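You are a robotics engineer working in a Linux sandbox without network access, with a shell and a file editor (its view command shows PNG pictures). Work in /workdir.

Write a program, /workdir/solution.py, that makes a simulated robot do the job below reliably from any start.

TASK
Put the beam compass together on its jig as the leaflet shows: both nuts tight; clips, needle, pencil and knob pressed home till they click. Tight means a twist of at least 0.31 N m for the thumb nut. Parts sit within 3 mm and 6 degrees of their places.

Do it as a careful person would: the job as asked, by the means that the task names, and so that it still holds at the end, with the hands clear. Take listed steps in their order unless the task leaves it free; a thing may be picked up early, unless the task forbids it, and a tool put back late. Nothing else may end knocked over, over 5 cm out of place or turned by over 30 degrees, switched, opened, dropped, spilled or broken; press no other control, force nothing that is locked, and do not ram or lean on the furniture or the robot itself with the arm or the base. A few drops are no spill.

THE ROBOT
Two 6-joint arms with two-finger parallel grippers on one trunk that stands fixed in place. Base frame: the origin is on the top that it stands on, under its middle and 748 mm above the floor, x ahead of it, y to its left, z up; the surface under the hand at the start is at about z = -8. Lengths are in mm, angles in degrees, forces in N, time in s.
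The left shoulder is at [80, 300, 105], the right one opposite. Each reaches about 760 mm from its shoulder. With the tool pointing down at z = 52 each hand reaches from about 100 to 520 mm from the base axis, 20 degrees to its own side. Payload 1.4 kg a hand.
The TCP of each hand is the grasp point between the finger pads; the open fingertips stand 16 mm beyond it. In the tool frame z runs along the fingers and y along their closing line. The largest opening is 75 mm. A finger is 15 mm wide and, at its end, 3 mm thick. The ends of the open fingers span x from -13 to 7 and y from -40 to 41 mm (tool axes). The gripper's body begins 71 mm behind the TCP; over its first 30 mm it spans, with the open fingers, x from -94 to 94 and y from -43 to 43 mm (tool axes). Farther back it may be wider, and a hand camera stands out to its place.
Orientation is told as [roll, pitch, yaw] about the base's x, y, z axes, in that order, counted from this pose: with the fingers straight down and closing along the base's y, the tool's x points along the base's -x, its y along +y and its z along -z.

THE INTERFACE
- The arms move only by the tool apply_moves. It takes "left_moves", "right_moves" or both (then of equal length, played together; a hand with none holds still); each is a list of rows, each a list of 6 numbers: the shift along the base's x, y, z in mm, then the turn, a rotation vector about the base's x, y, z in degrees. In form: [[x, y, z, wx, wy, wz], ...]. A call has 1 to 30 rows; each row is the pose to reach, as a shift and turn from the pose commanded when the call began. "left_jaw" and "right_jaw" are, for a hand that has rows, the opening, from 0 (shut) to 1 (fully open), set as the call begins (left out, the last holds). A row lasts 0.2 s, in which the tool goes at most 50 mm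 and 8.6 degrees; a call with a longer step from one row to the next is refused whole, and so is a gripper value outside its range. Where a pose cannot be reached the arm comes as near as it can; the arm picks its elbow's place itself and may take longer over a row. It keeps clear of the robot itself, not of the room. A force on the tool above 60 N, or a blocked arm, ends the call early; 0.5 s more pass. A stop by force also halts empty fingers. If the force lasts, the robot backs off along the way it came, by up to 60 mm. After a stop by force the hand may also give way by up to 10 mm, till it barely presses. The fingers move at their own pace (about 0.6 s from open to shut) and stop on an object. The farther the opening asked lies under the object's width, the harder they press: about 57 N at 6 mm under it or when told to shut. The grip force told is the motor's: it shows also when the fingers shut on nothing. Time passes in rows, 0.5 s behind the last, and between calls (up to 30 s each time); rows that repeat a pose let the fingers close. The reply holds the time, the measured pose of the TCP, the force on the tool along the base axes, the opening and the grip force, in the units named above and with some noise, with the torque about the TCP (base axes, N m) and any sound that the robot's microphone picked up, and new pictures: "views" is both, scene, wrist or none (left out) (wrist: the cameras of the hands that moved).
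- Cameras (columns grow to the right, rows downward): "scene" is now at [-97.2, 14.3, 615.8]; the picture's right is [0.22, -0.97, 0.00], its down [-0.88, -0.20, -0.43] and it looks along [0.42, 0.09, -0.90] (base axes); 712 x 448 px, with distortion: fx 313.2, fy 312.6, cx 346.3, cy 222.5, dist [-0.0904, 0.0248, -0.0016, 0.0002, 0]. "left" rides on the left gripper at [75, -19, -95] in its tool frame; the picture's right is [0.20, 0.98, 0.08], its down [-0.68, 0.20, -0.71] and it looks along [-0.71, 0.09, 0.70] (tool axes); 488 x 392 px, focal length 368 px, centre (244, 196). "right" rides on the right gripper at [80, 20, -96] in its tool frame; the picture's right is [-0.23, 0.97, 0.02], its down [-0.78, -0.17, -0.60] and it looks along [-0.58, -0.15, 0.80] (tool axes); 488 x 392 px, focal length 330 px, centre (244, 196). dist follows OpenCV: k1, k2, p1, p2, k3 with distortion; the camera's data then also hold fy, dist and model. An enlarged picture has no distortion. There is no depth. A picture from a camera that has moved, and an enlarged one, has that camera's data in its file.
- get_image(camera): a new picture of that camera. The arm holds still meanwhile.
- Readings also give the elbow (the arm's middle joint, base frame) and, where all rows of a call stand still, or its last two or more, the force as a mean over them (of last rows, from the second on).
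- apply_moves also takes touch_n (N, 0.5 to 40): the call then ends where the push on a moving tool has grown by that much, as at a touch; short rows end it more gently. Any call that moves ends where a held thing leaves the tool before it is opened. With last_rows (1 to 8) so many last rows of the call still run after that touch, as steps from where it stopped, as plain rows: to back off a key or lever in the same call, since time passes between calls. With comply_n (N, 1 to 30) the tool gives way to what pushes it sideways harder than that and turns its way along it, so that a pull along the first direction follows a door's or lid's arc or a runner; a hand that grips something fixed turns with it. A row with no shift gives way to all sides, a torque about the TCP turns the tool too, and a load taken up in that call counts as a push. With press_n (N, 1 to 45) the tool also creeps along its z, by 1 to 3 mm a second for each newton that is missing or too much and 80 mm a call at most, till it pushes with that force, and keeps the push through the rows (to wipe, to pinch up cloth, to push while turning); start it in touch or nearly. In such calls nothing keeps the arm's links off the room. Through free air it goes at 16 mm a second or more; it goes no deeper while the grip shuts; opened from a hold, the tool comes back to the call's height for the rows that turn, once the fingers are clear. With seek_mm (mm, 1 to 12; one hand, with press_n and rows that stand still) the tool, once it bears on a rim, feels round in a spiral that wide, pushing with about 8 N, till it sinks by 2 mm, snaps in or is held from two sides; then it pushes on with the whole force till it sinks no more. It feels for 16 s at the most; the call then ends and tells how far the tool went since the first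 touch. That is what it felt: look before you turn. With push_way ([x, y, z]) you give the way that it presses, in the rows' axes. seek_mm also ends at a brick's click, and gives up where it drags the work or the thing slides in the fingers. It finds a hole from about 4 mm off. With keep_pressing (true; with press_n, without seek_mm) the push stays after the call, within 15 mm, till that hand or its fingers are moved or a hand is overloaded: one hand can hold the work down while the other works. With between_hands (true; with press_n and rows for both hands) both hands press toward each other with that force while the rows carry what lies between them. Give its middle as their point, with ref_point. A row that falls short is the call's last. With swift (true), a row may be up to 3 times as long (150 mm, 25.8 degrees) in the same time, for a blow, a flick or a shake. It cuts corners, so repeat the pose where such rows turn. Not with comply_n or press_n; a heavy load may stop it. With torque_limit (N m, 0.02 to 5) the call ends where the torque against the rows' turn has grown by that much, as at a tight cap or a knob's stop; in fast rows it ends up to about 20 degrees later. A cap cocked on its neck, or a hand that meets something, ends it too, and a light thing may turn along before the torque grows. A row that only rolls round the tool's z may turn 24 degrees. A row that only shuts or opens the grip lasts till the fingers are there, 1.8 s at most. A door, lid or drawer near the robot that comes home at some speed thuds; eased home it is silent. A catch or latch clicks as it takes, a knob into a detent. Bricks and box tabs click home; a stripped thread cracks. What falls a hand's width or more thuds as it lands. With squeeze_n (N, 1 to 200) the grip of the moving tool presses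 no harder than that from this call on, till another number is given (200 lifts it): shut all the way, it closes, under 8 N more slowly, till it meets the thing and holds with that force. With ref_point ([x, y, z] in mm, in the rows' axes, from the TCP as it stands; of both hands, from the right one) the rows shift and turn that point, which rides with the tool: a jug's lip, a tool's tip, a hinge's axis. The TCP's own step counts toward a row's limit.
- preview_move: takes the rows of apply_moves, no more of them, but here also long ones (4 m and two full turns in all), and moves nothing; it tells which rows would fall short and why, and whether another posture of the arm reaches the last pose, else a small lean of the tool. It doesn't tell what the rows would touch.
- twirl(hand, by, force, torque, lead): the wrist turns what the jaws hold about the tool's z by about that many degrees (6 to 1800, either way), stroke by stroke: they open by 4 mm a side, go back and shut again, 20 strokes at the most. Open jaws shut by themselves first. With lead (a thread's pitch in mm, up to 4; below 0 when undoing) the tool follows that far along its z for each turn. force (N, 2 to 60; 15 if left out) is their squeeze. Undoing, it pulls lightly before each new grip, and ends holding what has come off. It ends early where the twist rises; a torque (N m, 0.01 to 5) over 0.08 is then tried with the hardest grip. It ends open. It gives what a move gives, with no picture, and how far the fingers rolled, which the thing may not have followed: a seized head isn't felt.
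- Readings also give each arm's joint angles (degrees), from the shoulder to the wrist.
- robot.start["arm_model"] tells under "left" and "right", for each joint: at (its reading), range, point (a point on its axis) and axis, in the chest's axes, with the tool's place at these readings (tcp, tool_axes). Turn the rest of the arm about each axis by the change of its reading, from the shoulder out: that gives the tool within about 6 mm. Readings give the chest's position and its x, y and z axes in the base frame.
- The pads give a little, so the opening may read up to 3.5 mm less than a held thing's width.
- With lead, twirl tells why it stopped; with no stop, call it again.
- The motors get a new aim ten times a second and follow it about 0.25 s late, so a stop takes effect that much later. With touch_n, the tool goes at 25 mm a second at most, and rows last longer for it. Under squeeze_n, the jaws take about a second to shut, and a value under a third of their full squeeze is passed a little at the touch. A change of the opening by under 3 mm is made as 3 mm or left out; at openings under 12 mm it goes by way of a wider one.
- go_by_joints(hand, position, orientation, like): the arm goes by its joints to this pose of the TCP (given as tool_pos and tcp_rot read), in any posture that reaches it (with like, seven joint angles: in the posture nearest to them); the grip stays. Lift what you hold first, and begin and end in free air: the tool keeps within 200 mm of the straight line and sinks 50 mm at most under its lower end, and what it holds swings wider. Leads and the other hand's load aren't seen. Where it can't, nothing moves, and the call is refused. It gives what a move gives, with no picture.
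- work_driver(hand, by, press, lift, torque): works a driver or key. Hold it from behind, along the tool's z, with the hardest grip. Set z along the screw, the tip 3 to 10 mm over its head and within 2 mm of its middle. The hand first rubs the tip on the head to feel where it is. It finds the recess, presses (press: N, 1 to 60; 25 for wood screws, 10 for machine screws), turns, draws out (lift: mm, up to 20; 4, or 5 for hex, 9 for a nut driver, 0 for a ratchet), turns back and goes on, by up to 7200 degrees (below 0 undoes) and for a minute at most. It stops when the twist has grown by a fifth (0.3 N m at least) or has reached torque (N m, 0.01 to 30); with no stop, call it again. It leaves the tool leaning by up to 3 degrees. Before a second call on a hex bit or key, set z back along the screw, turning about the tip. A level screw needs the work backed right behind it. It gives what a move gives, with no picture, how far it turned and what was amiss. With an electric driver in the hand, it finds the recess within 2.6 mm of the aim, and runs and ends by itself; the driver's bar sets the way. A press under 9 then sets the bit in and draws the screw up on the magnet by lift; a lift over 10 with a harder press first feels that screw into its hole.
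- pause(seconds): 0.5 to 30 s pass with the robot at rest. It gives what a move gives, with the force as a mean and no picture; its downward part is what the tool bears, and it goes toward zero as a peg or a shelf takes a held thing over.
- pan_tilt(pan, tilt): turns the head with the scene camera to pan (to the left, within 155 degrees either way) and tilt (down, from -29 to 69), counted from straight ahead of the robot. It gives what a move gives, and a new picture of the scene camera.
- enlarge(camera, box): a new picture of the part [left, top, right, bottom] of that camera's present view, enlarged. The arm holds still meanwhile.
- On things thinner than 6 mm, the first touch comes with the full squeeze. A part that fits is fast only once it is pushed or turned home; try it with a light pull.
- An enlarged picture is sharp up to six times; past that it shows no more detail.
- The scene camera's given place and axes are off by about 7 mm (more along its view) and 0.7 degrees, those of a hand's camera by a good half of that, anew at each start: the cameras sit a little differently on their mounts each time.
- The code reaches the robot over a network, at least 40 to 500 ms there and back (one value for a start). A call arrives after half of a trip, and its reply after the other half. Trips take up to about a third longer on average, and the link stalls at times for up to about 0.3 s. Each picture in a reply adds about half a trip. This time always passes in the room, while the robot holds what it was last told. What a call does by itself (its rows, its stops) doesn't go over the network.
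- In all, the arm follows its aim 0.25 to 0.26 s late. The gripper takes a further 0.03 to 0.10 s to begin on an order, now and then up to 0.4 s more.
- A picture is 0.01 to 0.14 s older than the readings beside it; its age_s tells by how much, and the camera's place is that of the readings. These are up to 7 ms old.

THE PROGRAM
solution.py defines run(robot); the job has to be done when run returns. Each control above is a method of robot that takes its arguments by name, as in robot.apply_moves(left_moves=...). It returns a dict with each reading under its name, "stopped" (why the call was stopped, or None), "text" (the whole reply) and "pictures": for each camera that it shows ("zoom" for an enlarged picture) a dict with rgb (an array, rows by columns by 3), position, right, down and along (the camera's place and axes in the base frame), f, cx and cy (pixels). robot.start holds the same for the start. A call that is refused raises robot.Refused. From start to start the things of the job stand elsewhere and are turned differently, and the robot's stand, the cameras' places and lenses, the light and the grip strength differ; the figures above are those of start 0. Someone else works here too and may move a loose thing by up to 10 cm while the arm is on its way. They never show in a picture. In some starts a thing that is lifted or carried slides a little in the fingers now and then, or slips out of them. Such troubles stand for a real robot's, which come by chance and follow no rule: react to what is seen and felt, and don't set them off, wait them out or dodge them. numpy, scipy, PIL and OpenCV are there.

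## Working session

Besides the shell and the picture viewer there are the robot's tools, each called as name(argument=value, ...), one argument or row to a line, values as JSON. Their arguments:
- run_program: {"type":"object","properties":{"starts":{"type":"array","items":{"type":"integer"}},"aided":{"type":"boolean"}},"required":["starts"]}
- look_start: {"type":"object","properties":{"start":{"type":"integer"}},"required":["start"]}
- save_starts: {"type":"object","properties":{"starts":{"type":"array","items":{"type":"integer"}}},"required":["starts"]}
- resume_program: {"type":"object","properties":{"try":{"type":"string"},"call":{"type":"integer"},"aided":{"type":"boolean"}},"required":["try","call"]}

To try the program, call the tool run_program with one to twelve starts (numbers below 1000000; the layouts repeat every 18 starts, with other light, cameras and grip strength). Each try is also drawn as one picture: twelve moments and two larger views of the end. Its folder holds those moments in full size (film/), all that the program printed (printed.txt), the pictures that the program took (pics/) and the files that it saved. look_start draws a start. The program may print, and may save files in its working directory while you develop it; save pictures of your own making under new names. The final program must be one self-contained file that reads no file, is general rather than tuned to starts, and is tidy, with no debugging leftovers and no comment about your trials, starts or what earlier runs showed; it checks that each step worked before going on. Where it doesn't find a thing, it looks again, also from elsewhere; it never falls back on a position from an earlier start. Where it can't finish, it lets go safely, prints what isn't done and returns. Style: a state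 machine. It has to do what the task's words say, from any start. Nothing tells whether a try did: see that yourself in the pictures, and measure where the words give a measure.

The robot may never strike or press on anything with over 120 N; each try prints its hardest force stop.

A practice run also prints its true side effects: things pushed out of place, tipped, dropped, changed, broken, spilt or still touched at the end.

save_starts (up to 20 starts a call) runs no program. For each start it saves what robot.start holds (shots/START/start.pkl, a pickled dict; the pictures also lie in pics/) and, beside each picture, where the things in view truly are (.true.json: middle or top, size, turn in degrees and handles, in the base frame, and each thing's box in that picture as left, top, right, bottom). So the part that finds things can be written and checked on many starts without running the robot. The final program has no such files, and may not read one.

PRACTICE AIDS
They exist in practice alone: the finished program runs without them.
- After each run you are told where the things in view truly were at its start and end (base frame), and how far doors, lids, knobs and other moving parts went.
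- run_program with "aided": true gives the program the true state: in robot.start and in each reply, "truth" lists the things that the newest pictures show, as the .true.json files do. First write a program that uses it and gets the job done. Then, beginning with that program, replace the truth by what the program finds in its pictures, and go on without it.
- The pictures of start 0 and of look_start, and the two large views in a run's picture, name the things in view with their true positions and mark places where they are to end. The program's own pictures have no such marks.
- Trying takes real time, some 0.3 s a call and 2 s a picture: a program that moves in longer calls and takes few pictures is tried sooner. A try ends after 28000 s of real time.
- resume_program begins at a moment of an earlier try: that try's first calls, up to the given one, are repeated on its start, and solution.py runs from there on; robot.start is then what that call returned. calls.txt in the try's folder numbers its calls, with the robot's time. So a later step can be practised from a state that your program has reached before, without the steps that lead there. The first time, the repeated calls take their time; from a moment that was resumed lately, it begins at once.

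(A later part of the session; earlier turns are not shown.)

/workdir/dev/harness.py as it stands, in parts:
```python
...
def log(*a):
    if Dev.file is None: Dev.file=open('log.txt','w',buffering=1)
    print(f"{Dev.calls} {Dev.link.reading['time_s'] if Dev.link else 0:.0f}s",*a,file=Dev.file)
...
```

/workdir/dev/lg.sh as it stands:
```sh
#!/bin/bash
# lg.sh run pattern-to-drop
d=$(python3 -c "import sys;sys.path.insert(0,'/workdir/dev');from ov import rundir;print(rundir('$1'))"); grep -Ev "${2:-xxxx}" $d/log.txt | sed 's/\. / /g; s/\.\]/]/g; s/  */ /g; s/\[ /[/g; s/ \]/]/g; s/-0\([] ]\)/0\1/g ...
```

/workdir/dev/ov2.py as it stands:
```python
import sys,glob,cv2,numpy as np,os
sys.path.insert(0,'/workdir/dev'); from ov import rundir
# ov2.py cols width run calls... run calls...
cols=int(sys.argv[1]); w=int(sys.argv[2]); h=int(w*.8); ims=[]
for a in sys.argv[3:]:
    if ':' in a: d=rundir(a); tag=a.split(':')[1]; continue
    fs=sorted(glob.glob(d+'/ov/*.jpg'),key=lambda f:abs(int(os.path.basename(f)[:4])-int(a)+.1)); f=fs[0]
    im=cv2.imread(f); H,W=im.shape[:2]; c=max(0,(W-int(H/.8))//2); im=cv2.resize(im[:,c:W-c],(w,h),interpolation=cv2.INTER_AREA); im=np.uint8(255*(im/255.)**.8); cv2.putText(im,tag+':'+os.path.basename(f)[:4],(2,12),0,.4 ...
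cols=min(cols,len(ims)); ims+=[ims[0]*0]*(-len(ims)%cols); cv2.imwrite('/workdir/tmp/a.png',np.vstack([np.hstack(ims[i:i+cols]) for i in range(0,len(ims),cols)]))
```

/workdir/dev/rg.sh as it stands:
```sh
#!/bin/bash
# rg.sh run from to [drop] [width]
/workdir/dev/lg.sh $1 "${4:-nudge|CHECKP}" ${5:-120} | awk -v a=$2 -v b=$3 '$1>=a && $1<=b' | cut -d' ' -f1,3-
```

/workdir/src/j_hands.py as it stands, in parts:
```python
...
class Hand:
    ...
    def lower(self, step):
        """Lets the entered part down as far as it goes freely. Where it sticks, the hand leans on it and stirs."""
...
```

```bash
cd /workdir && dev/rg.sh 062:289 1128 1200 'nudge|CHECKP|push' 150 | cut -c1-170 | head -90; dev/lg.sh 062:289 'xxx' 170 | grep -E "TROUBLE|PLAN knob|INSERT knob|PLACE knob|VERIFY knob|exam .*knob|CALL.*heard|STOOD" | awk '$1>1570' | cut -d' ' -f1,3- | tail -22; python3 dev/ov2.py 3 560 062:289 1136 1141 1142 1173 1181 1536
```

```text
1128 see left jig None [0.67 e0.70 b0.70 c0.91 sh0.01 su0] d 0.0mm 0.0deg
1128 see left needle False [0.14 e0.17 b0.17 c0.91 sh0.41 su7] [0.22 e0.24 b0.24 c0.94 sh0.41 su6] d 0.0mm 0.0deg
1128 see left knob True [0.70 e0.78 b0.84 c0.74 sh0.82 su0] d 0.0mm 0.2deg
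1128 miss [-0.1 0.86 -1.38 1.26 0.53 0] F [0.7 -0.7 -0.1]
1130 see left jig None [0.65 e0.68 b0.68 c0.91 sh0.01 su0] d 0.0mm 0.0deg
1130 see left needle False [0.19 e0.21 b0.22 c0.92 sh0.40 su6] [0.21 e0.22 b0.22 c0.91 sh0.41 su1] d 0.0mm 0.0deg
1130 see left knob True [0.70 e0.78 b0.85 c0.73 sh0.82 su0] d 0.0mm 0.4deg
1130 miss [-0.11 0.47 -1.02 1.13 0.58 0] F [-0.2 -0.3 -0.6]
1132 see left jig None [0.66 e0.70 b0.70 c0.86 sh0.01 su0] d 0.0mm 0.0deg
1132 see left needle False [0.20 e0.22 b0.22 c0.94 sh0.40 su5] [0.20 e0.24 b0.24 c0.95 sh0.36 su11] d 0.0mm 0.0deg
1132 see left knob True [0.70 e0.79 b0.86 c0.74 sh0.82 su0] d 0.0mm 0.2deg
1132 miss [0.06 -0.1 -0.4 0.95 0.51 0] F [1 0.1 2.4]
1132 aim 6 0.5
1133 dip 11.8 10.9 [-1.6 1.8 0.3]
1134 see left jig None d 0.0mm 0.0deg
1134 see left needle None [0.16 e0.26 b0.26 c0.95 sh0.29 su32] [0.38 e0.45 b0.47 c0.84 sh0.33 su16] d 0.0mm 0.0deg
1134 see left knob False [0.48 e0.60 b0.69 c0.50 sh0.63 su0] [0.49 e0.62 b0.71 c0.51 sh0.74 su0] d 0.0mm 0.0deg
1135 see left knob False [0.48 e0.60 b0.69 c0.52 sh0.62 su0] [0.47 e0.57 b0.67 c0.53 sh0.62 su0] d 0.0mm 0.0deg
1136 see left knob True [0.48 e0.58 b0.67 c0.57 sh0.74 su0] [0.49 e0.58 b0.68 c0.58 sh0.73 su0] d 2.1mm 2.1deg
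1136 INSERT knob [-1 3.2 4.8 -0.5 0.1 0]
1138 see left jig None d 0.0mm 0.0deg
1138 see left needle None [0.12 e0.20 b0.20 c0.95 sh0.29 su25] [0.38 e0.45 b0.46 c0.89 sh0.33 su17] d 0.0mm 0.0deg
1138 see left knob False [0.48 e0.60 b0.69 c0.54 sh0.74 su1] [0.50 e0.61 b0.70 c0.54 sh0.75 su0] d 0.0mm 0.0deg
1140 PLACE knob [-0.3 0.4 4.9 0.1 0 0]
1141 see left jig None d 0.0mm 0.0deg
1141 see left needle None [0.14 e0.26 b0.27 c0.89 sh0.27 su35] [0.56 e0.65 b0.65 c1.00 sh0.31 su29] d 0.0mm 0.0deg
1141 see left knob False [0.09 e0.12 b0.16 c0.41 sh1.00 su5] [0.15 e0.19 b0.27 c0.47 sh1.00 su7] d 0.0mm 0.0deg
1142 see scene jig True [0.65 e0.73 b0.75 c0.75 sh0.09 su0] [0.68 e0.75 b0.77 c0.76 sh0.09 su0] d 0.1mm 0.0deg
1142 see scene needle False [0.11 e0.20 b0.22 c0.52 sh0.46 su16] [0.17 e0.23 b0.25 c0.65 sh0.59 su10] d 0.0mm 0.0deg
1142 see scene knob False [0.17 e0.25 b0.27 c0.91 sh0.51 su26] [0.24 e0.33 b0.36 c0.65 sh0.73 su16] d 0.0mm 0.0deg
1143 see left jig None d 0.0mm 0.0deg
1143 see left needle None [0.15 e0.25 b0.26 c0.91 sh0.28 su32] [0.53 e0.62 b0.62 c1.00 sh0.33 su29] d 0.0mm 0.0deg
1143 see left knob False [0.10 e0.12 b0.16 c0.40 sh1.00 su1] [0.13 e0.20 b0.26 c0.45 sh0.94 su14] d 0.0mm 0.0deg
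1144 see scene jig True [0.67 e0.73 b0.75 c0.80 sh0.09 su0] d 0.0mm 0.0deg
1144 see scene needle False [0.10 e0.15 b0.18 c0.50 sh0.53 su8] [0.17 e0.24 b0.26 c0.62 sh0.62 su9] d 0.0mm 0.0deg
1144 see scene knob False [0.13 e0.15 b0.18 c0.82 sh0.42 su4] [0.23 e0.34 b0.37 c0.65 sh0.74 su19] d 0.0mm 0.0deg
1144 TROUBLE verify the knob is not where it should be
1151 see scene jig True [0.77 e0.81 b0.81 c0.91 sh0.19 su2] d 0.1mm 0.0deg
1151 see scene needle head False [0.24 e0.41 b0.51 c0.59 sh0.41 su34] [0.37 e0.50 b0.61 c0.60 sh0.40 su16] d 0.0mm 0.0deg
1151 see scene nut 1 False [0.49 e0.59 b0.62 c0.66 sh0.79 su7] [0.50 e0.59 b0.62 c0.67 sh0.80 su4] d 0.0mm 0.0deg
1151 tipped [0 0 0 0 0 0]
1152 see scene jig True [0.73 e0.78 b0.84 c0.84 sh0.30 su1] d 0.1mm 0.0deg
1152 see scene pencil head False [0.46 e0.54 b0.55 c0.92 sh0.38 su20] [0.56 e0.62 b0.62 c0.92 sh0.35 su12] d 0.0mm 0.0deg
1152 see scene nut 2 True [0.78 e0.86 b0.91 c0.83 sh0.72 su7] d 7.9mm 11.6deg
1152 tipped [-0.3 -7.7 1.4 11.5 -0.9 0]
1155 see left jig True [0.74 e0.81 b0.83 c0.81 sh0.24 su4] d 1.5mm 0.2deg
1155 miss [-0.13 1.83 -2.59 -0.21 0.09 0.1] F [4.2 -0.2 0.8]
1157 see left jig True [0.78 e0.84 b0.86 c0.84 sh0.22 su2] d 0.7mm 0.1deg
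1157 miss [-0.26 0.13 -1.88 0 0.1 0.1] F [4.4 -1.3 0.8]
1159 see left jig True [0.80 e0.86 b0.88 c0.84 sh0.21 su0] d 0.1mm 0.0deg
1159 miss [-0.29 0.14 -0.23 -0.32 0.15 0.07] F [3.2 -0.3 1]
1159 aim 3 0.2
1161 see left jig True [0.80 e0.86 b0.88 c0.85 sh0.22 su1] d 0.4mm 0.0deg
1161 miss [-0.14 0.93 1.31 -0.3 0.15 0.05] F [-0.4 -0.2 1.1]
1161 aim 1 0.9
1166 STOOD UP left 0.8
1168 see scene jig True [0.81 e0.82 b0.83 c0.95 sh0.19 su1] d 0.0mm 0.0deg
1168 see scene needle head True [0.72 e0.78 b0.85 c0.83 sh0.37 su2] d 1.2mm 1.3deg
1168 see scene nut 1 False [0.42 e0.51 b0.54 c0.55 sh1.00 su1] [0.41 e0.51 b0.54 c0.55 sh1.00 su1] d 0.0mm 0.0deg
1168 tipped [-0.4 0.8 -1.1 0 0 0]
1169 see scene jig True [0.77 e0.81 b0.86 c0.86 sh0.31 su0] d 0.0mm 0.0deg
1169 see scene pencil head True [0.80 e0.82 b0.83 c0.95 sh0.37 su3] d 1.3mm 1.4deg
1169 see scene nut 2 True [0.82 e0.85 b0.89 c0.90 sh0.85 su0] d 0.5mm 0.8deg
1169 tipped [-0.4 1.3 -0.8 0.6 -0.3 0]
1170 see scene beam board True [0.90 e0.91 b0.91 c0.98 sh1.00 su0] d 2.6mm 0.2deg
1171 see scene head board True [0.93 e0.96 b0.96 c0.98 sh0.94 su8] d 3.1mm 0.9deg
1172 see scene jig True [0.77 e0.84 b0.91 c0.80 sh0.62 su1] d 0.0mm 0.0deg
1173 exam scene knob 0.72 [370 305 105] up [0.3 0.7 0.7]
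1173 see scene knob True [0.70 e0.71 b0.71 c0.99 sh0.62 su0] d 1.9mm 0.8deg
1180 see left jig True [0.85 e0.87 b0.87 c0.95 sh0.16 su2] d 1.5mm 0.2deg
1180 see left needle head None d 0.0mm 0.0deg
1180 see left needle None d 0.0mm 0.0deg
1180 see left pad 1 None d 0.0mm 0.0deg
1180 see left nut 1 True [0.60 e0.68 b0.71 c0.74 sh0.31 su2] [0.64 e0.72 b0.74 c0.76 sh0.31 su1] d 0.7mm 2.0deg
1180 see left clip 2 None d 0.0mm 0.0deg
1180 see left beam True [0.79 e0.90 b0.94 c0.72 sh0.33 su2] d 0.7mm 0.6deg
1181 exam left knob 0 [372 299 98] up [0.1 0.2 1]
1182 TROUBLE approach the knob is not where it was
1185 see scene jig True [0.82 e0.84 b0.84 c0.96 sh0.20 su1] d 0.0mm 0.0deg
1185 see scene needle head True [0.71 e0.76 b0.82 c0.87 sh0.38 su2] d 0.1mm 0.1deg
1185 see scene nut 1 False [0.42 e0.51 b0.55 c0.55 sh1.00 su0] [0.42 e0.51 b0.55 c0.55 sh1.00 su0] d 0.0mm 0.0deg
1185 tipped [-0.1 0 0 0 0 0]
1186 see scene jig True [0.78 e0.83 b0.88 c0.86 sh0.32 su0] d 0.0mm 0.0deg
1186 see scene pencil head True [0.79 e0.81 b0.82 c0.95 sh0.37 su0] d 0.2mm 0.2deg
1186 see scene nut 2 True [0.82 e0.86 b0.90 c0.90 sh0.85 su0] d 0.6mm 0.6deg
1186 tipped [-0.1 0.8 0 0.5 -0.2 0]
1187 see scene beam board True [0.91 e0.91 b0.92 c0.99 sh1.00 su0] d 0.2mm 0.0deg
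1188 see scene head board True [0.96 e0.96 b0.96 c0.99 sh0.94 su0] d 1.0mm 0.1deg
1189 see scene jig True [0.76 e0.83 b0.90 c0.80 sh0.61 su1] d 0.0mm 0.0deg
1190 exam scene knob 0.74 [369 304 106] up [0.3 0.7 0.7]
1575 exam scene knob 0.8 [382 301 109] up [0 1 0]
1583 exam left knob 0 [385 304 110] up [-0.1 1 0]
1585 exam left knob 0.84 [381 299 112] up [-0.2 1 0]
1585 exam settle knob [0 0 0]
1585 PLAN knob left set_down cost 25.1 open 44 lean 42/21 cpu 23.4
1587 PLAN knob left set_down cost 24.3 open 48 lean 7/13 cpu 12.3
1603 PLAN knob left set_down cost 16.9 open 0 lean 7/13 cpu 3.0
1624 exam left knob 0.9 [458 195 -1] up [0.1 1 0.2]
1624 exam settle knob [0.2 0.8 4.4]
1624 PLAN knob left insert cost 9.5 open 44 lean 40/37 cpu 1.3
1626 PLAN knob left insert cost 8.3 open 44 lean 40/37 cpu 0.6
1654 PLAN knob left insert cost 4.1 open 0 lean 40/37 cpu 0.5
1673 INSERT knob [0.1 0.1 3.2 -2.2 -1.6 0]
1675 PLACE knob [0.1 0.1 3.2 -2.2 -1.6 0]
1677 VERIFY knob [0.1 -0.1 1.5 1.1 0.2 0]
1694 PLAN knob right insert cost 1.2 open 36 lean 23/0 cpu 0.8
1730 CALL apply_moves {'swift': False} heard: snap
1736 PLAN knob left insert cost 0.8 open 44 lean 8/0 cpu 1.1
1738 VERIFY knob [0 0.2 0 0.5 0 0]
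```

View /workdir/tmp/a.png

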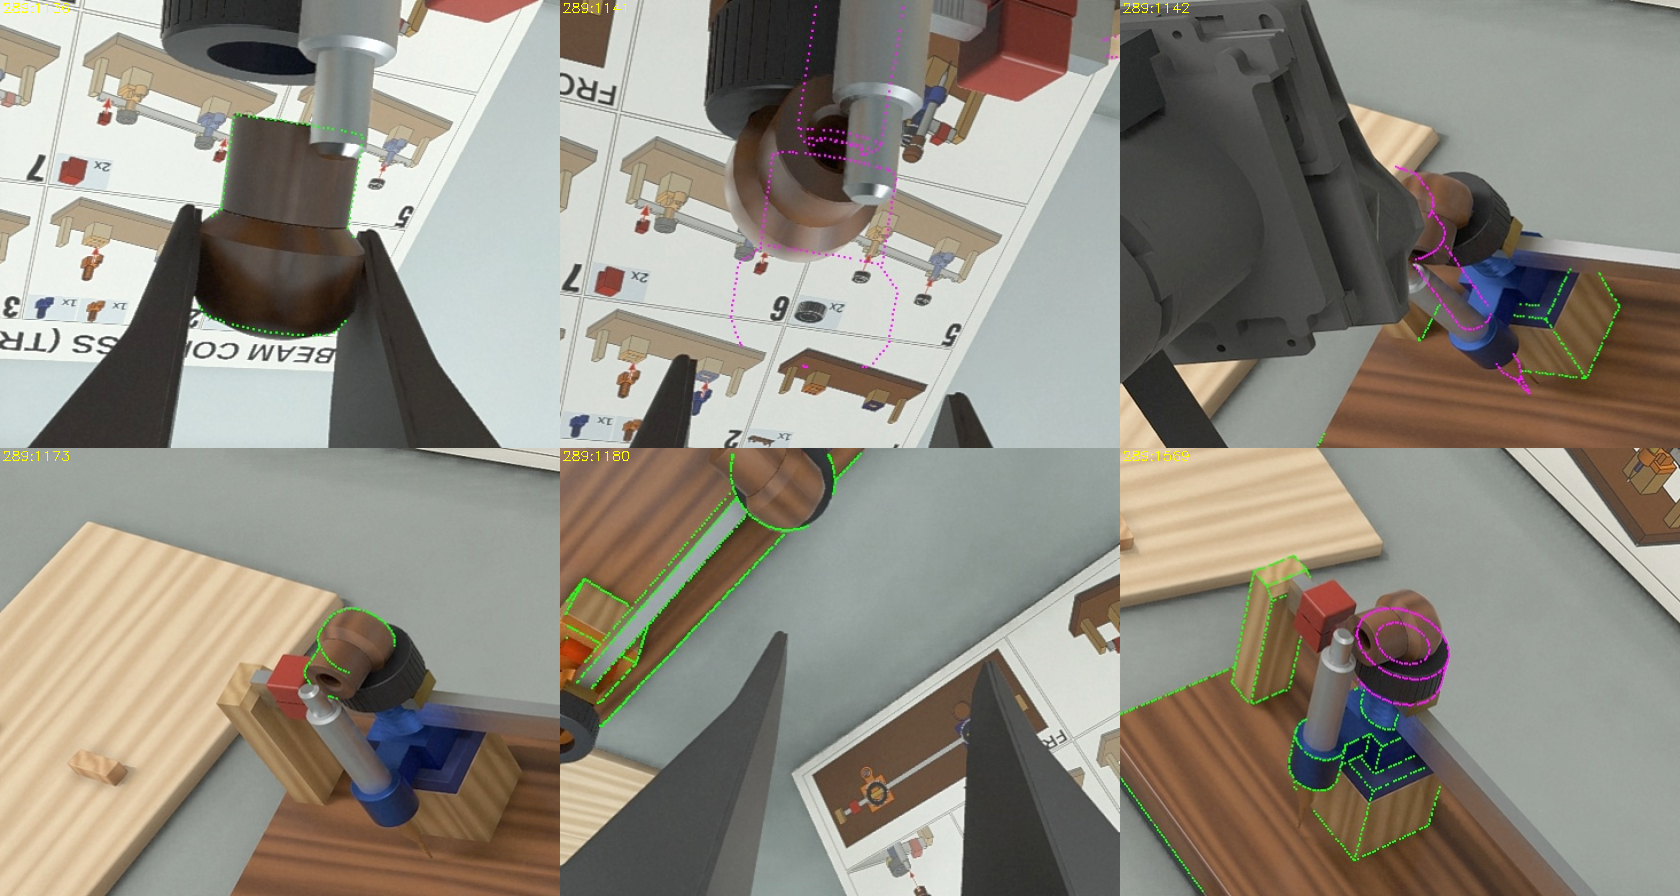

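```bash
cd /workdir && cat src/f_eyes.py
```

```text
# --------------------------------------------------------------------------- looking

CELL = 200
CELLS = [np.array([x, y, 0.0]) for x in (200, 400, 600) for y in range(-500, 701, CELL)]
BEYOND_DOUBT, SURE, FOUND, SEEN, GONE = 0.76, 0.66, 0.58, 0.5, 0.4


def camera_pose(data):
    left, _, right = np.linalg.svd(np.c_[data["right"], data["down"], data["along"]])
    return frame(data["position"], left @ right)


def white_of(rgb):
    """The camera's colour cast, from the greyish pixels of a picture."""
    pixels, white = np.float32(rgb[::4, ::4]), np.ones(3, np.float32)
    for limit in (0.1, 0.05, 0.04):
        _, saturation, brightness = hue_saturation_brightness(pixels / white)
        grey = pixels[(saturation < limit) & (brightness > 65) & (brightness < 235)]
        if len(grey) > 200:
            white = np.median(grey / grey.mean(axis=1, keepdims=True), axis=0)
    return white


def cells_near(point):
    return sorted(CELLS, key=lambda cell: length((cell - point)[:2]))


def distinct(guesses, kind, angle, most):
    """The best of (score, pose) that lie apart or differ by more than an angle."""
    kept = []
    for score, pose in sorted(guesses, key=lambda each: -each[0]):
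        if all(length(carry(pose - other, kind.shape.middle)) > 20
               or length(step_between(nearest_twin(kind, pose, other, 1), other)[3:]) > angle for _, other in kept):
            kept.append((score, pose))
        if len(kept) == most:
            break
    return kept


def best_span(values):
    """The run of values with the greatest sum."""
    sums = np.r_[0, np.cumsum(values)]
    end = max(np.argmax(sums - np.minimum.accumulate(sums)), 1)
    return slice(np.argmin(sums[:end]), end)


class Eyes:
    """Takes pictures, finds things in them and tells the belief."""

    def __init__(self, link, belief):
        self.link, self.belief = link, belief
        self.lens = dict(link.reading["pictures"])
        self.white = {camera: white_of(data["rgb"]) for camera, data in self.lens.items()}
        self.mount = {hand: inverse(link.tool(hand)) @ camera_pose(self.lens[hand]) for hand in HANDS}
        self.mount["scene"] = camera_pose(self.lens["scene"])

    def turn_head(self, point):
        offset = point - self.mount["scene"][:3, 3]
        pan, tilt = np.degrees([math.atan2(offset[1], offset[0]), math.atan2(-offset[2], length(offset[:2]))])
        self.lens["scene"] = self.link.call("pan_tilt", pan=float(pan), tilt=float(min(tilt, 66)))["pictures"]["scene"]
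        self.mount["scene"] = camera_pose(self.lens["scene"])

    def balance(self, camera):
        self.white[camera] = white_of(self.link.call("get_image", camera=camera)["pictures"][camera]["rgb"])

    def pixels(self, camera, points):
        """Where points lie in a camera's plain picture, and its pixels per mm there."""
        lens = self.lens[camera]
        seen = carry(inverse(self.belief.camera(camera, self.mount[camera])[0]), np.atleast_2d(points))
        depth = np.maximum(seen[:, 2:], 30)
        flat = seen[:, :2] / depth
        (k1, k2), square = lens.get("dist", (0, 0))[:2], np.minimum(np.sum(flat ** 2, axis=1, keepdims=True), 2)
        return flat * (1 + k1 * square + k2 * square ** 2) * lens["f"] + (lens["cx"], lens["cy"]), lens["f"] / depth

    def snap(self, camera, points, border):
        """An enlarged picture of the points, with a border of so many mm."""
        size = np.array(self.lens[camera]["rgb"].shape[1::-1])
        pixels, per_mm = self.pixels(camera, points)
        if camera == "scene" and np.any(np.abs(pixels - size / 2) + border * per_mm > size / 2):
            self.turn_head(np.atleast_2d(points).mean(axis=0))
            pixels, per_mm = self.pixels(camera, points)
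        low, high = np.clip([(pixels - border * per_mm).min(axis=0), (pixels + border * per_mm).max(axis=0)], 0, size)
        half = size / 2 * np.clip(((high - low) / size).max(), 1 / 6, 1)
        middle = np.clip((low + high) / 2, half, size - half)
        reply = self.link.call("enlarge", camera=camera, box=[round(v) for v in np.r_[middle - half, middle + half]])
        return Picture(camera, reply["pictures"]["zoom"], self.white[camera], self.mount[camera])

    def viewer(self, picture):
        return self.belief.camera(picture.camera, picture.mount)

    def body(self, hand):
        """(shape, pose) of the pieces of an arm, the fingers first."""
        tool, frames = self.belief.pose(hand), self.belief.frames(hand, self.belief.links[hand])
        pieces = [(shape, tool @ frame(Y * side * self.link.opening(hand) / 2)) for side, shape in FINGERS.items()]
        pieces += [(shape, frames[link]) for link, shape in ARM_BODY.items()]
        return pieces + [(CAMERA_BODY, tool @ self.mount[hand])]

    def screens(self, picture, thing, pose):
        """What may stand between the camera and a thing that has this pose before it."""
        eye, size = inverse(self.viewer(picture)[0]), self.belief.size(thing)
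        bodies = [(other.kind.fittings or other.kind.shape, self.belief.pose(other), self.belief.size(other), 0.5)
                  for other in self.belief.located() if other is not thing]
        for hand in HANDS:
            own = hand == picture.camera
            bodies += [(shape, place, 1, (0.7 if own else 1.5) if k < 2 else 5)
                       for k, (shape, place) in enumerate(self.body(hand)[:2 if own else None])]
        target, screens = carry(pose, thing.kind.shape.middle) * size, []
        for shape, place, scale, grown in bodies:
            seen = eye @ place
            middle = carry(seen, shape.middle * scale)
            nearest = target * np.clip(middle @ target / (target @ target), 0, 1)
            if length(middle - nearest) < shape.radius * scale + thing.kind.shape.radius * size + 15:
                to_shape = np.diag([1 / scale] * 3 + [1]) @ inverse(seen) @ np.diag([size] * 3 + [1])
                screens.append((shape, to_shape, grown))
        return screens

    def corners(self, thing):
        return carry(self.belief.pose(thing), thing.kind.shape.corners * self.belief.size(thing))

    def sight(self, picture, thing, slack=(0.1, 0.05)):
        expected, slopes = self.belief.relative(self.viewer(picture), thing)
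        doubt = self.belief.doubt(slopes) + turned_spread(expected[:3, :3], self.belief.freedom(thing, *slack))
        return track(picture, thing.kind.shape, expected, doubt, self.screens(picture, thing, expected))

    def observe(self, picture, thing, least=SEEN):
        """Looks for a thing near where it is believed to be. True if seen, False if missing, None if out of sight."""
        sighting, radius = self.sight(picture, thing), thing.kind.shape.radius
        if sighting is None or sighting.share * radius < 2.5:
            return None
        if sighting.score < SURE:
            slack = 3, min(6, 200 / radius)
            shifted = self.sight(picture, thing, slack)
            if shifted and shifted.score > max(sighting.score, SEEN) + 0.08 and shifted.share > min(0.35, 10 / radius):
                self.belief.stir(thing, *slack)
                if thing.kind is JIG and picture.camera in HANDS:
                    self.belief.doubt_errors(picture.camera, 0.15)
                sighting = shifted
        if sighting.score < least:
            return False if sighting.share > 0.3 else None
        self.absorb(picture, thing, sighting)
        return True

    def absorb(self, picture, what, sighting):
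        self.belief.absorb(lambda: self.belief.relative(self.viewer(picture), what),
                           sighting.pose, sighting.information, sighting.pull)

    def look(self, camera, things, points=None, border=15, least=SEEN):
        """Takes one picture of the points, or else of the things, and observes each thing."""
        points = np.vstack([self.corners(thing) for thing in things]) if points is None else points
        picture = self.snap(camera, points, border)
        return [self.observe(picture, thing, least) for thing in things]

    def misses(self, camera, thing):
        """Whether a thing is missing even at a second look that allows for more doubt."""
        if self.look(camera, [thing]) != [False]:
            return False
        self.belief.loosen(thing, spread(3, min(8, 280 / thing.kind.shape.radius)))
        return self.look(camera, [thing], least=GONE) == [False]

    def look_at_fingers(self, hand):
        """Learns how a hand's camera sits on it, from the fingers in its picture."""
        opening = self.link.opening(hand)
        shape = Shape(finger_solids(opening, 1) + finger_solids(opening, -1), spacing=1)
        tips = [(0, side * opening / 2, z) for side in (-1, 1) for z in (-20, FINGERTIP)]
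        picture = self.snap(hand, carry(self.belief.pose(hand), tips), 14)
        expected, slopes = self.belief.relative(self.viewer(picture), hand)
        sighting = track(picture, shape, expected, self.belief.doubt(slopes) + spread(0.1, 0.05), [])
        if sighting is None or sighting.edges < SEEN:
            return False
        self.absorb(picture, hand, sighting)
        return True


class Finder:
    """Searches pictures for things whose place is not known."""

    def __init__(self, eyes, jig):
        self.eyes, self.belief, self.jig, self.tiles = eyes, eyes.belief, jig, {}

    def claimed(self, picture, thing, boards):
        """The areas of a picture that show the thing's look-alikes and, if asked, the boards and the jig's base."""
        eye, areas = inverse(self.eyes.viewer(picture)[0]), []
        for other in self.belief.located():
            alike = thing.kind.grips and set(other.kind.shape.paints) & set(thing.kind.shape.paints)
            with_rim = other.kind is LEAFLET or boards and not other.kind.grips
            if other is not thing and (alike or with_rim or other.kind is JIG or other.carrier):
                pose, size = eye @ self.belief.pose(other), self.belief.size(other) + 0.08 * with_rim
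                solids = other.kind.shape.solids[other.kind is JIG and not boards:]
                solids = [carry(pose, solid.corners * size) for solid in solids]
                areas += [picture.project(corners) for corners in solids if corners[:, 2].min() > 30]
        return areas

    def grounded(self, picture, thing, pose):
        """The pose, slid along the line of sight onto the jig's base if it is seen against that."""
        if not (thing.kind.grips and self.jig.located):
            return pose
        base, to_jig = JIG.shape.solids[0], inverse(self.belief.pose(self.jig))
        corners = carry(to_jig @ pose, thing.kind.shape.corners * self.belief.scale) / self.belief.scale
        sight = pose[:3, 3] - self.eyes.viewer(picture)[0][:3, 3]
        shift = sight / sight[2] * (base.corners[:, 2].max() - corners[:, 2].min())
        off_middle = corners.mean(axis=0) + to_jig[:3, :3] @ shift - base.middle
        return moved(pose, shift * self.belief.scale) if np.all(np.abs(off_middle[:2]) < base.half[:2]) else pose

    def guesses(self, picture, thing, spot, rests, reach, heading=None, off_boards=False):
        """(score, pose in the base frame) of clearly different ways in which a thing may lie near a spot."""
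        kind, eye, claimed = thing.kind, self.eyes.viewer(picture)[0], self.claimed(picture, thing, off_boards)
        unsure = kind.scaled and self.belief.covariance[0, 0] > 0.02 ** 2
        doubt, found = turned_spread(eye[:3, :3].T, spread((1, 1, 0.01), 0.001)), []
        pixels = reach * picture.focal / max(carry(inverse(eye), spot)[2], 100)
        for size in (0.95, 1, 1.05) if unsure else (self.belief.size(thing),):
            poses = [kind.resting(turn, yaw, spot, size) for turn, span in rests
                     for yaw in np.arange(0, span, np.clip(400 / kind.shape.radius, 3, 15))]
            poses = [inverse(eye) @ pose for pose in poses if heading is None or abs(pose[:3, 0] @ heading) > 0.99]
            poses = [frame(pose[:3, 3] / size, pose[:3, :3]) for pose in poses]
            found += [(score, eye @ frame(pose[:3, 3] * size, pose[:3, :3]))
                      for score, pose in search(picture, kind.crown or kind.shape, poses, doubt, pixels, (), claimed)]
        return distinct(found, kind, 25, 7)

    def suppose(self, thing, pose):
        """Begins with a rough pose. A board lies on the same table as the jig, and the beam on one of its faces."""
        base = self.jig if self.jig.located and thing is not self.jig else None
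        pose, doubt = inverse(self.belief.pose(base)) @ pose, spread((8, 8, 6), min(8, 280 / thing.kind.shape.radius))
        if thing.kind is BEAM:
            roll = math.degrees(math.atan2(pose[2, 1], pose[2, 2]))
            pose = pose @ frame(8 * Z, X * (90 * round(roll / 90) - roll)) @ frame(-8 * Z)
            doubt = turned_spread(pose[:3, :3], spread(8, (0.4, 2, 2)))
        elif not thing.kind.grips:
            pose[2, 3] *= base is None
            doubt = spread((8, 8, 0.3 if base else 6), (0.05, 0.05, 3))
        self.belief.put(thing, pose, doubt, base)
        self.belief.hand_over(thing, None)

    def test(self, picture, thing, pose):
        """The score and the fitted pose of a guess."""
        self.suppose(thing, pose)
        sighting, thing.pose = self.eyes.sight(picture, thing), None
        if sighting is None or sighting.share < 0.25:
            return 0, pose
        score = sighting.score - 0.3 * max(0.6 - sighting.share, 0) - 0.5 * max(0.35 - sighting.ends, 0)
        if not thing.kind.grips:
            return score, pose
        eye = self.eyes.viewer(picture)[0]
        pose = eye @ frame(sighting.pose[:3, 3] * self.belief.size(thing), sighting.pose[:3, :3])
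        others = [self.belief.pose(other) for other in self.belief.located() if other.kind is thing.kind]
        if any(length(carry(pose - other, thing.kind.shape.middle)) < 11 for other in others):
            return 0, pose
        corners = carry(inverse(self.belief.pose(self.jig)) @ pose, thing.kind.shape.corners * self.belief.scale)
        height, sight = corners[:, 2].min(), (pose - eye)[:3, 3]
        afloat = max(height - (24 if thing.kind.shape.radius > 50 else 14), 0)
        on_jig = JIG.shape.clearance(corners * (1, 1, 0) + 15 * Z).min() < 5
        return score - 0.03 * afloat * (not on_jig), moved(pose, sight / sight[2] * max(-height - 2, 0))

    def examine(self, camera, thing, pose):
        """Takes a close look at a guess, trying all ways of lying there. Gives the best score, pose and picture."""
        kind, corners = thing.kind, carry(pose, thing.kind.shape.corners * self.belief.size(thing))
        picture = self.eyes.snap(camera, corners, 30)
        spot = np.r_[carry(pose, kind.shape.middle)[:2], corners[:, 2].min()]
        heading = pose[:3, 0] if kind.shape.radius > 100 else None
        others = self.guesses(picture, thing, spot, kind.leanings(), 20, heading)
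        tests = [self.test(picture, thing, start) for start in [pose] + [start for _, start in others]]
        order = np.argsort([-score - 0.04 * (k == 0) for k, (score, _) in enumerate(tests)])
        return *self.test(picture, thing, tests[order[0]][1]), picture

    def accept(self, thing, score, pose, picture):
        thing.pose = None
        if score > FOUND:
            self.suppose(thing, pose)
            self.eyes.observe(picture, thing)
        return score > FOUND

    def confirm(self, camera, thing, pose):
        """Sees a thing again near a pose, a small one on whatever face, or else forgets its place."""
        if thing.located and thing.kind.shape.radius > 50 and self.eyes.look(camera, [thing], border=30) == [True]:
            return True
        self.belief.lose(thing)
        return self.accept(thing, *self.examine(camera, thing, pose))

    def settle(self, thing):
        """Tells the belief that a thing rests on the board, jig or table that it all but touches."""
        belief, gaps = self.belief, {}
        for support in (each for each in belief.located() if each is self.jig or each.kind.fittings):
            corners = carry(inverse(belief.pose(support)), self.eyes.corners(thing)) / belief.scale
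            top = support.kind.shape.solids[0]
            over = np.all(np.abs(corners - top.middle)[:, :2] < top.half[:2], axis=1)
            floors = np.where(over, top.corners[:, 2].max(), 0 if support is self.jig else -np.inf)
            gaps[support] = (corners[:, 2] - floors).min()
        support, kind = min(gaps, key=gaps.get), thing.kind
        if -9 < gaps[support] < 4.5:
            pose = belief.relative(belief.place(support), thing)[0]
            ups = [(pose @ twin)[:3, :3] @ rotation(turn)[2] for twin in twins_of(kind, 1) for turn, _ in kind.rests]
            tilt = turn_onto(max(ups, key=lambda up: up[2]), Z)
            level = kind.flat and kind.stubby and length(tilt) < 11
            belief.absorb(lambda: belief.relative(belief.place(support), thing),
                          moved(pose, -Z * gaps[support], tilt * level), spread(2 * Z, 3 * level * (X + Y)))

    def trace_board(self, board):
        """Finds a plain board, whose size is not fixed, as the rectangle that holds the most of its colour."""
        picture = self.eyes.snap("scene", board.hint, 220)
        eye, scale, best = inverse(self.eyes.viewer(picture)[0]), self.belief.scale, 1000
        wood = np.float32(likeness(hue_saturation_brightness(picture.blurred(1)), "pine", False)) - 0.55
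        for thing in self.belief.located():
            area = cv2.convexHull(np.int32(picture.project(carry(eye, self.eyes.corners(thing)))))
            cv2.fillConvexPoly(wood, area, -0.05 if thing.kind.grips else -0.3)
        ticks = np.arange(-220, 221, 2)
        for yaw in range(90):
            pose = frame(board.hint, Z * yaw)
            grids = [np.stack(np.broadcast_arrays(ticks[:, None], ticks, z), axis=-1) for z in (0, 8)]
            flat = np.minimum(*(cv2.remap(wood, np.float32(picture.project(carry(eye @ pose, grid))), None,
                                          cv2.INTER_LINEAR, borderValue=-1) for grid in grids))
            ys = best_span(cv2.blur(flat, (1, 60)).max(axis=0))
            for _ in range(2):
                xs = best_span(flat[:, ys].sum(axis=1))
                ys = best_span(flat[xs].sum(axis=0))
            if flat[xs, ys].sum() > best:
                best, (across, along) = flat[xs, ys].sum(), np.array(flat[xs, ys].shape) / scale
                board.kind = head_board_kind(min(across, along), max(across, along))
                self.suppose(board, pose @ frame((ticks[xs].mean(), ticks[ys].mean(), 0), Z * 90 * (across > along)))
        if board.located:
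            self.eyes.observe(picture, board)

    def tile(self, camera, cell, radius):
        key = camera, *cell[:2], radius
        if key not in self.tiles:
            self.tiles[key] = self.eyes.snap(camera, cell, radius)
        return self.tiles[key]

    def candidates(self, camera, thing, cells):
        """The likeliest poses of a thing in some cells of the table.

        Grey on grey, the beam shows less than the boards' edges. So it is sought off them too, and fitted at once."""
        kind, found = thing.kind, []
        floor = (self.belief.pose(self.jig)[2, 3] if self.jig.located else -5) + 6 * bool(kind.grips)
        for cell, rest, off_boards in itertools.product(cells, kind.rests, {False, kind is BEAM}):
            picture = self.tile(camera, cell + Z * floor, 170 if kind.shape.radius < 100 else 280)
            guesses = self.guesses(picture, thing, cell + Z * floor, [rest], 0.7 * CELL, off_boards=off_boards)
            guesses = [(score, self.grounded(picture, thing, pose)) for score, pose in guesses]
            found += [self.test(picture, thing, pose) for _, pose in guesses[:3]] if kind is BEAM else guesses
        return [pose for _, pose in distinct(found, kind, 10 if kind.shape.radius > 100 else 180, 5)]

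    def find(self, camera, thing, cells, likely=(), refuted=()):
        """Tries the likely poses, then searches cells of the table, the first few first, doubting refuted spots."""
        def examined(poses):
            for score, pose, picture in (self.examine(camera, thing, pose) for pose in poses):
                doubts = sum(length((carry(pose, thing.kind.shape.middle) - spot)[:2]) < 20 for spot in refuted)
                yield score - 0.12 * doubts, pose, picture

        results = [(0, None, None), *((score + 0.1, *rest) for score, *rest in examined(likely))]
        for some in filter(None, (cells[:4], cells[4:9], cells[9:])):
            if max(result[0] for result in results) > SURE:
                break
            for result in examined(self.candidates(camera, thing, some)):
                results.append(result)
                if result[0] > BEYOND_DOUBT:
                    break
        return self.accept(thing, *max(results, key=lambda result: result[0]))
```

```bash
cd /workdir && dev/rg.sh 062:289 1044 1128 'nudge|CHECKP|push|board|see left knob|see scene knob' 130 | head -90
```

```text
1044 CALL apply_moves {'swift': False} heard: snap
1050 PLAN pencil right insert cost 11.3 open 32 lean 38/0 cpu 0.9
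1051 see right jig True [0.88 e0.89 b0.89 c0.99 sh0.19 su3] d 0.9mm 0.2deg
1051 see right pencil head True [0.84 e0.86 b0.86 c1.00 sh0.35 su8] d 0.7mm 0.2deg
1051 see right pencil True [0.84 e0.86 b0.86 c0.97 sh0.61 su2] d 0.7mm 0.1deg
1052 see scene jig True [0.74 e0.83 b0.89 c0.75 sh0.24 su1] d 0.2mm 0.0deg
1052 see scene pencil head True [0.91 e0.92 b0.92 c1.00 sh0.12 su3] d 0.3mm 0.1deg
1052 see scene pencil True [0.70 e0.74 b0.77 c0.89 sh0.20 su1] d 0.4mm 0.5deg
1052 VERIFY pencil [0 0.1 -0.2 -0.3 -0.3 0]
1057 see scene jig True [0.81 e0.83 b0.83 c0.96 sh0.20 su1] d 0.1mm 0.0deg
1057 see scene needle head True [0.74 e0.78 b0.85 c0.89 sh0.38 su5] d 1.1mm 0.4deg
1057 see scene nut 1 True [0.84 e0.85 b0.86 c0.97 sh0.97 su1] d 1.6mm 1.2deg
1057 tipped [-0.6 0.9 -0.3 0.4 -0.2 0]
1058 see scene jig True [0.76 e0.80 b0.85 c0.87 sh0.30 su1] d 0.1mm 0.0deg
1058 see scene pencil head True [0.81 e0.83 b0.84 c0.95 sh0.35 su1] d 0.1mm 0.1deg
1058 see scene nut 2 True [0.83 e0.87 b0.92 c0.89 sh0.78 su0] d 0.2mm 0.9deg
1058 tipped [0 0.3 0.1 0.7 -0.1 0]
1059 see scene jig True [0.76 e0.84 b0.90 c0.79 sh0.60 su1] d 0.0mm 0.0deg
1068 see left jig True [0.85 e0.91 b0.95 c0.85 sh0.10 su1] d 1.1mm 0.1deg
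1068 see left pencil head None d 0.0mm 0.0deg
1068 see left pencil None d 0.0mm 0.0deg
1068 see left pad 2 None d 0.0mm 0.0deg
1068 see left clip 1 None d 0.0mm 0.0deg
1068 see left beam None d 0.0mm 0.0deg
1069 exam left knob 0.92 [297 64 -5] up [-0.1 1 0]
1069 exam settle knob [-0.2 -0.1 2.9]
1069 PLAN knob left insert cost 14.6 open 44 lean 29/60 cpu 7.3
1073 PLAN knob left insert cost 14.2 open 44 lean 29/60 cpu 5.0
1076 see left jig True [0.85 e0.90 b0.93 c0.88 sh0.13 su1] d 0.4mm 0.1deg
1076 see left pencil head None d 0.0mm 0.0deg
1076 see left pencil None d 0.0mm 0.0deg
1076 see left pad 2 None d 0.0mm 0.0deg
1076 see left clip 1 None d 0.0mm 0.0deg
1076 see left beam None d 0.0mm 0.0deg
1079 miss [-0.97 0.1 -0.37 -0.07 -0.3 -0.24] F [0.7 -1.8 0.8]
1079 aim 1 0.5
1081 miss [0.25 -0.13 -0.72 -0.5 -0.11 -0.49] F [0.2 -2.3 -1.2]
1081 aim 1 0.7
1088 PLAN knob left insert cost 11.6 open 0 lean 29/61 cpu 1.4
1092 see left jig None d 0.0mm 0.0deg
1092 see left needle None d 0.0mm 0.0deg
1093 see scene jig True [0.81 e0.84 b0.85 c0.90 sh0.14 su0] d 0.0mm 0.0deg
1093 see scene needle True [0.70 e0.74 b0.75 c0.92 sh0.85 su6] d 0.8mm 0.0deg
1095 see scene jig True [0.76 e0.80 b0.81 c0.87 sh0.10 su0] d 0.0mm 0.0deg
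1095 see scene needle True [0.65 e0.69 b0.70 c0.86 sh0.53 su0] [0.67 e0.70 b0.72 c0.87 sh0.52 su0] d 0.0mm 0.1deg
1096 see left jig None d 0.0mm 0.0deg
1096 see left needle True [0.80 e0.80 b0.80 c1.00 sh0.38 su1] d 0.7mm 0.2deg
1096 miss [-0.06 -0.51 2.82 0.87 0.39 0] F [1.2 0.9 1.1]
1098 see left jig True [0.85 e0.86 b0.86 c1.00 sh0.02 su0] d 0.1mm 0.1deg
1098 see left needle True [0.84 e0.85 b0.85 c1.00 sh0.40 su5] d 0.3mm 0.3deg
1098 miss [0.05 -0.64 -0.8 1.47 0.44 0] F [0.7 1.4 0]
1100 see left jig True [0.82 e0.83 b0.83 c1.00 sh0.02 su1] d 0.3mm 0.0deg
1100 see left needle True [0.84 e0.84 b0.84 c1.00 sh0.40 su1] d 0.1mm 0.1deg
1100 miss [0.15 -0.62 -0.83 1.4 0.38 0] F [0.6 0.6 -0.3]
1102 see left jig True [0.82 e0.83 b0.83 c1.00 sh0.02 su0] d 0.2mm 0.0deg
1102 see left needle True [0.85 e0.85 b0.85 c1.00 sh0.40 su0] d 0.1mm 0.1deg
1102 miss [0.17 -0.65 -0.78 1.34 0.36 0] F [-0.1 1.6 -1.4]
1104 see left jig None [0.82 e0.83 b0.83 c1.00 sh0.01 su1] d 0.0mm 0.0deg
1104 see left needle True [0.83 e0.83 b0.83 c1.00 sh0.39 su1] d 0.5mm 0.1deg
1104 miss [0.05 -0.21 -0.23 1.3 0.25 0] F [0.7 2 -0.6]
1104 aim 5 0.7
1105 dip 12.1 7.1 [-5.9 0.8 2]
1106 see left jig None [0.74 e0.76 b0.76 c1.00 sh0.01 su7] d 0.0mm 0.0deg
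1106 see left needle True [0.80 e0.81 b0.81 c1.00 sh0.32 su6] d 1.5mm 0.3deg
1107 dip 8.0 1.8 [-5.4 0.5 2.1]
1108 see left jig None [0.68 e0.77 b0.77 c1.00 sh0.01 su29] d 0.0mm 0.0deg
1108 see left needle True [0.71 e0.78 b0.78 c1.00 sh0.31 su22] d 2.0mm 0.3deg
1109 dip -4.5 -4.8 [-0.4 1.7 0.2]
1110 see scene jig True [0.81 e0.84 b0.84 c0.91 sh0.09 su0] d 0.1mm 0.0deg
1110 see scene needle True [0.62 e0.69 b0.71 c0.76 sh0.50 su1] [0.65 e0.73 b0.75 c0.74 sh0.51 su0] d 0.1mm 0.1deg
1111 see left jig True [0.79 e0.82 b0.82 c1.00 sh0.02 su10] d 1.7mm 0.3deg
1111 see left needle True [0.79 e0.83 b0.84 c0.92 sh0.41 su6] d 0.3mm 0.1deg
1111 miss [0.13 -0.34 -3.52 3.05 0.65 0] F [-0.4 1.7 0.2]
1113 see left jig True [0.85 e0.85 b0.85 c1.00 sh0.02 su0] d 0.1mm 0.0deg
1113 see left needle True [0.86 e0.86 b0.86 c1.00 sh0.40 su0] d 0.1mm 0.1deg
1113 miss [0.06 -0.25 -0.9 2.39 0.56 0] F [-0.3 0.6 -0.5]
1115 see left jig None d 0.0mm 0.0deg
1115 see left needle True [0.85 e0.85 b0.85 c1.00 sh0.39 su0] d 0.1mm 0.0deg
1115 miss [-0.19 0.4 1.36 0.7 0.14 0] F [1.1 1.8 1.5]
1115 aim 3 0.8
1116 dip 13.5 9.1 [-5.5 0.7 0.2]
1117 see left jig None [0.74 e0.79 b0.79 c1.00 sh0.01 su17] d 0.0mm 0.0deg
1117 see left needle True [0.79 e0.83 b0.83 c1.00 sh0.32 su15] d 2.4mm 0.4deg
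1118 dip 8.1 0.3 [-8.2 0.4 1.7]
1119 see left jig None [0.75 e0.79 b0.79 c1.00 sh0.01 su14] d 0.0mm 0.0deg
1119 see left needle True [0.72 e0.74 b0.74 c1.00 sh0.33 su5] d 0.5mm 0.3deg
1120 dip -4.5 -5.1 [0.1 2.2 0.4]
1121 see scene jig True [0.73 e0.78 b0.79 c0.87 sh0.09 su1] d 0.2mm 0.0deg
1121 see scene needle False [0.06 e0.18 b0.21 c0.45 sh0.52 su27] [0.19 e0.24 b0.25 c0.74 sh0.42 su6] d 0.0mm 0.0deg
1122 see left jig None [0.69 e0.73 b0.73 c0.89 sh0.01 su3] d 0.0mm 0.0deg
```

```bash
cd /workdir && cat > exp/basef.py <<'EOF'
import glob,re,collections
BASE={'needle head':'jig','pencil head':'jig','beam':'jig','pad 1':'needle head','pad 2':'pencil head','nut 1':'needle head','nut 2':'pencil head','clip 1':'beam','clip 2':'beam','needle':'needle head','pencil':'pencil head','knob':'needle'}
n=collections.Counter()
for f in sorted(glob.glob('runs/05[0-9]*/log.txt')+glob.glob('runs/06*/log.txt')):
    part=None
    for l in open(f):
        m=re.match(r'(\d+) \S+ CHECKPOINT insert (.*) cpu',l)
        if m: part,seq,c=m[2],'',m[1]; continue
        if part:
            m=re.match(r'\d+ \S+ +see (\w+) '+BASE[part]+r' (True|False|None)',l)
            if m: seq+={'True':'t','False':'f','None':'-'}[m[2]].upper().replace('-','=') if m[1]=='scene' else {'True':'t','False':'f','None':'-'}[m[2]]
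            if ' dip ' in l: seq+='|'
            if 'INSERT' in l or 'TROUBLE' in l:
                n[part]+=1
                if 'f' in seq.lower(): print(f[5:17],c,part,seq[:110],'TROUBLE' if 'TROUBLE' in l else '')
                part=None
print(n)
EOF
python3 exp/basef.py
```

```text
053_start221 1200 pencil t==tFtt|t 
053_start226 930 needle tFFttFtt|t 
056_start245 993 pencil -TFttTtt|t 
061_start267 1175 knob t==-----|-|-|=---|-|f|=t------|t|t|=---|- 
061_start268 826 clip 2 tFT--|- 
061_start269 653 nut 2 fTTtttt TROUBLE
061_start269 670 nut 2 fFFfffffffffffffff|- 
061_start269 772 nut 2 fFFffff TROUBLE
061_start269 790 nut 2 fFFffffff TROUBLE
061_start269 849 nut 2 fFFfffffffffffffff|- 
061_start271 1137 knob tTFt|t|t|Fffff|f 
062_start289 1091 knob -TTttttt|t|t|Tttt|t|t|Fffffff|- 
062_start291 897 needle t=FtFtt|t|t 
Counter({'nut 2': 40, 'needle': 39, 'pencil head': 38, 'needle head': 37, 'beam': 36, 'pad 1': 35, 'pad 2': 35, 'nut 1': 35, 'clip 1': 34, 'pencil': 31, 'clip 2': 28, 'knob': 25})
```

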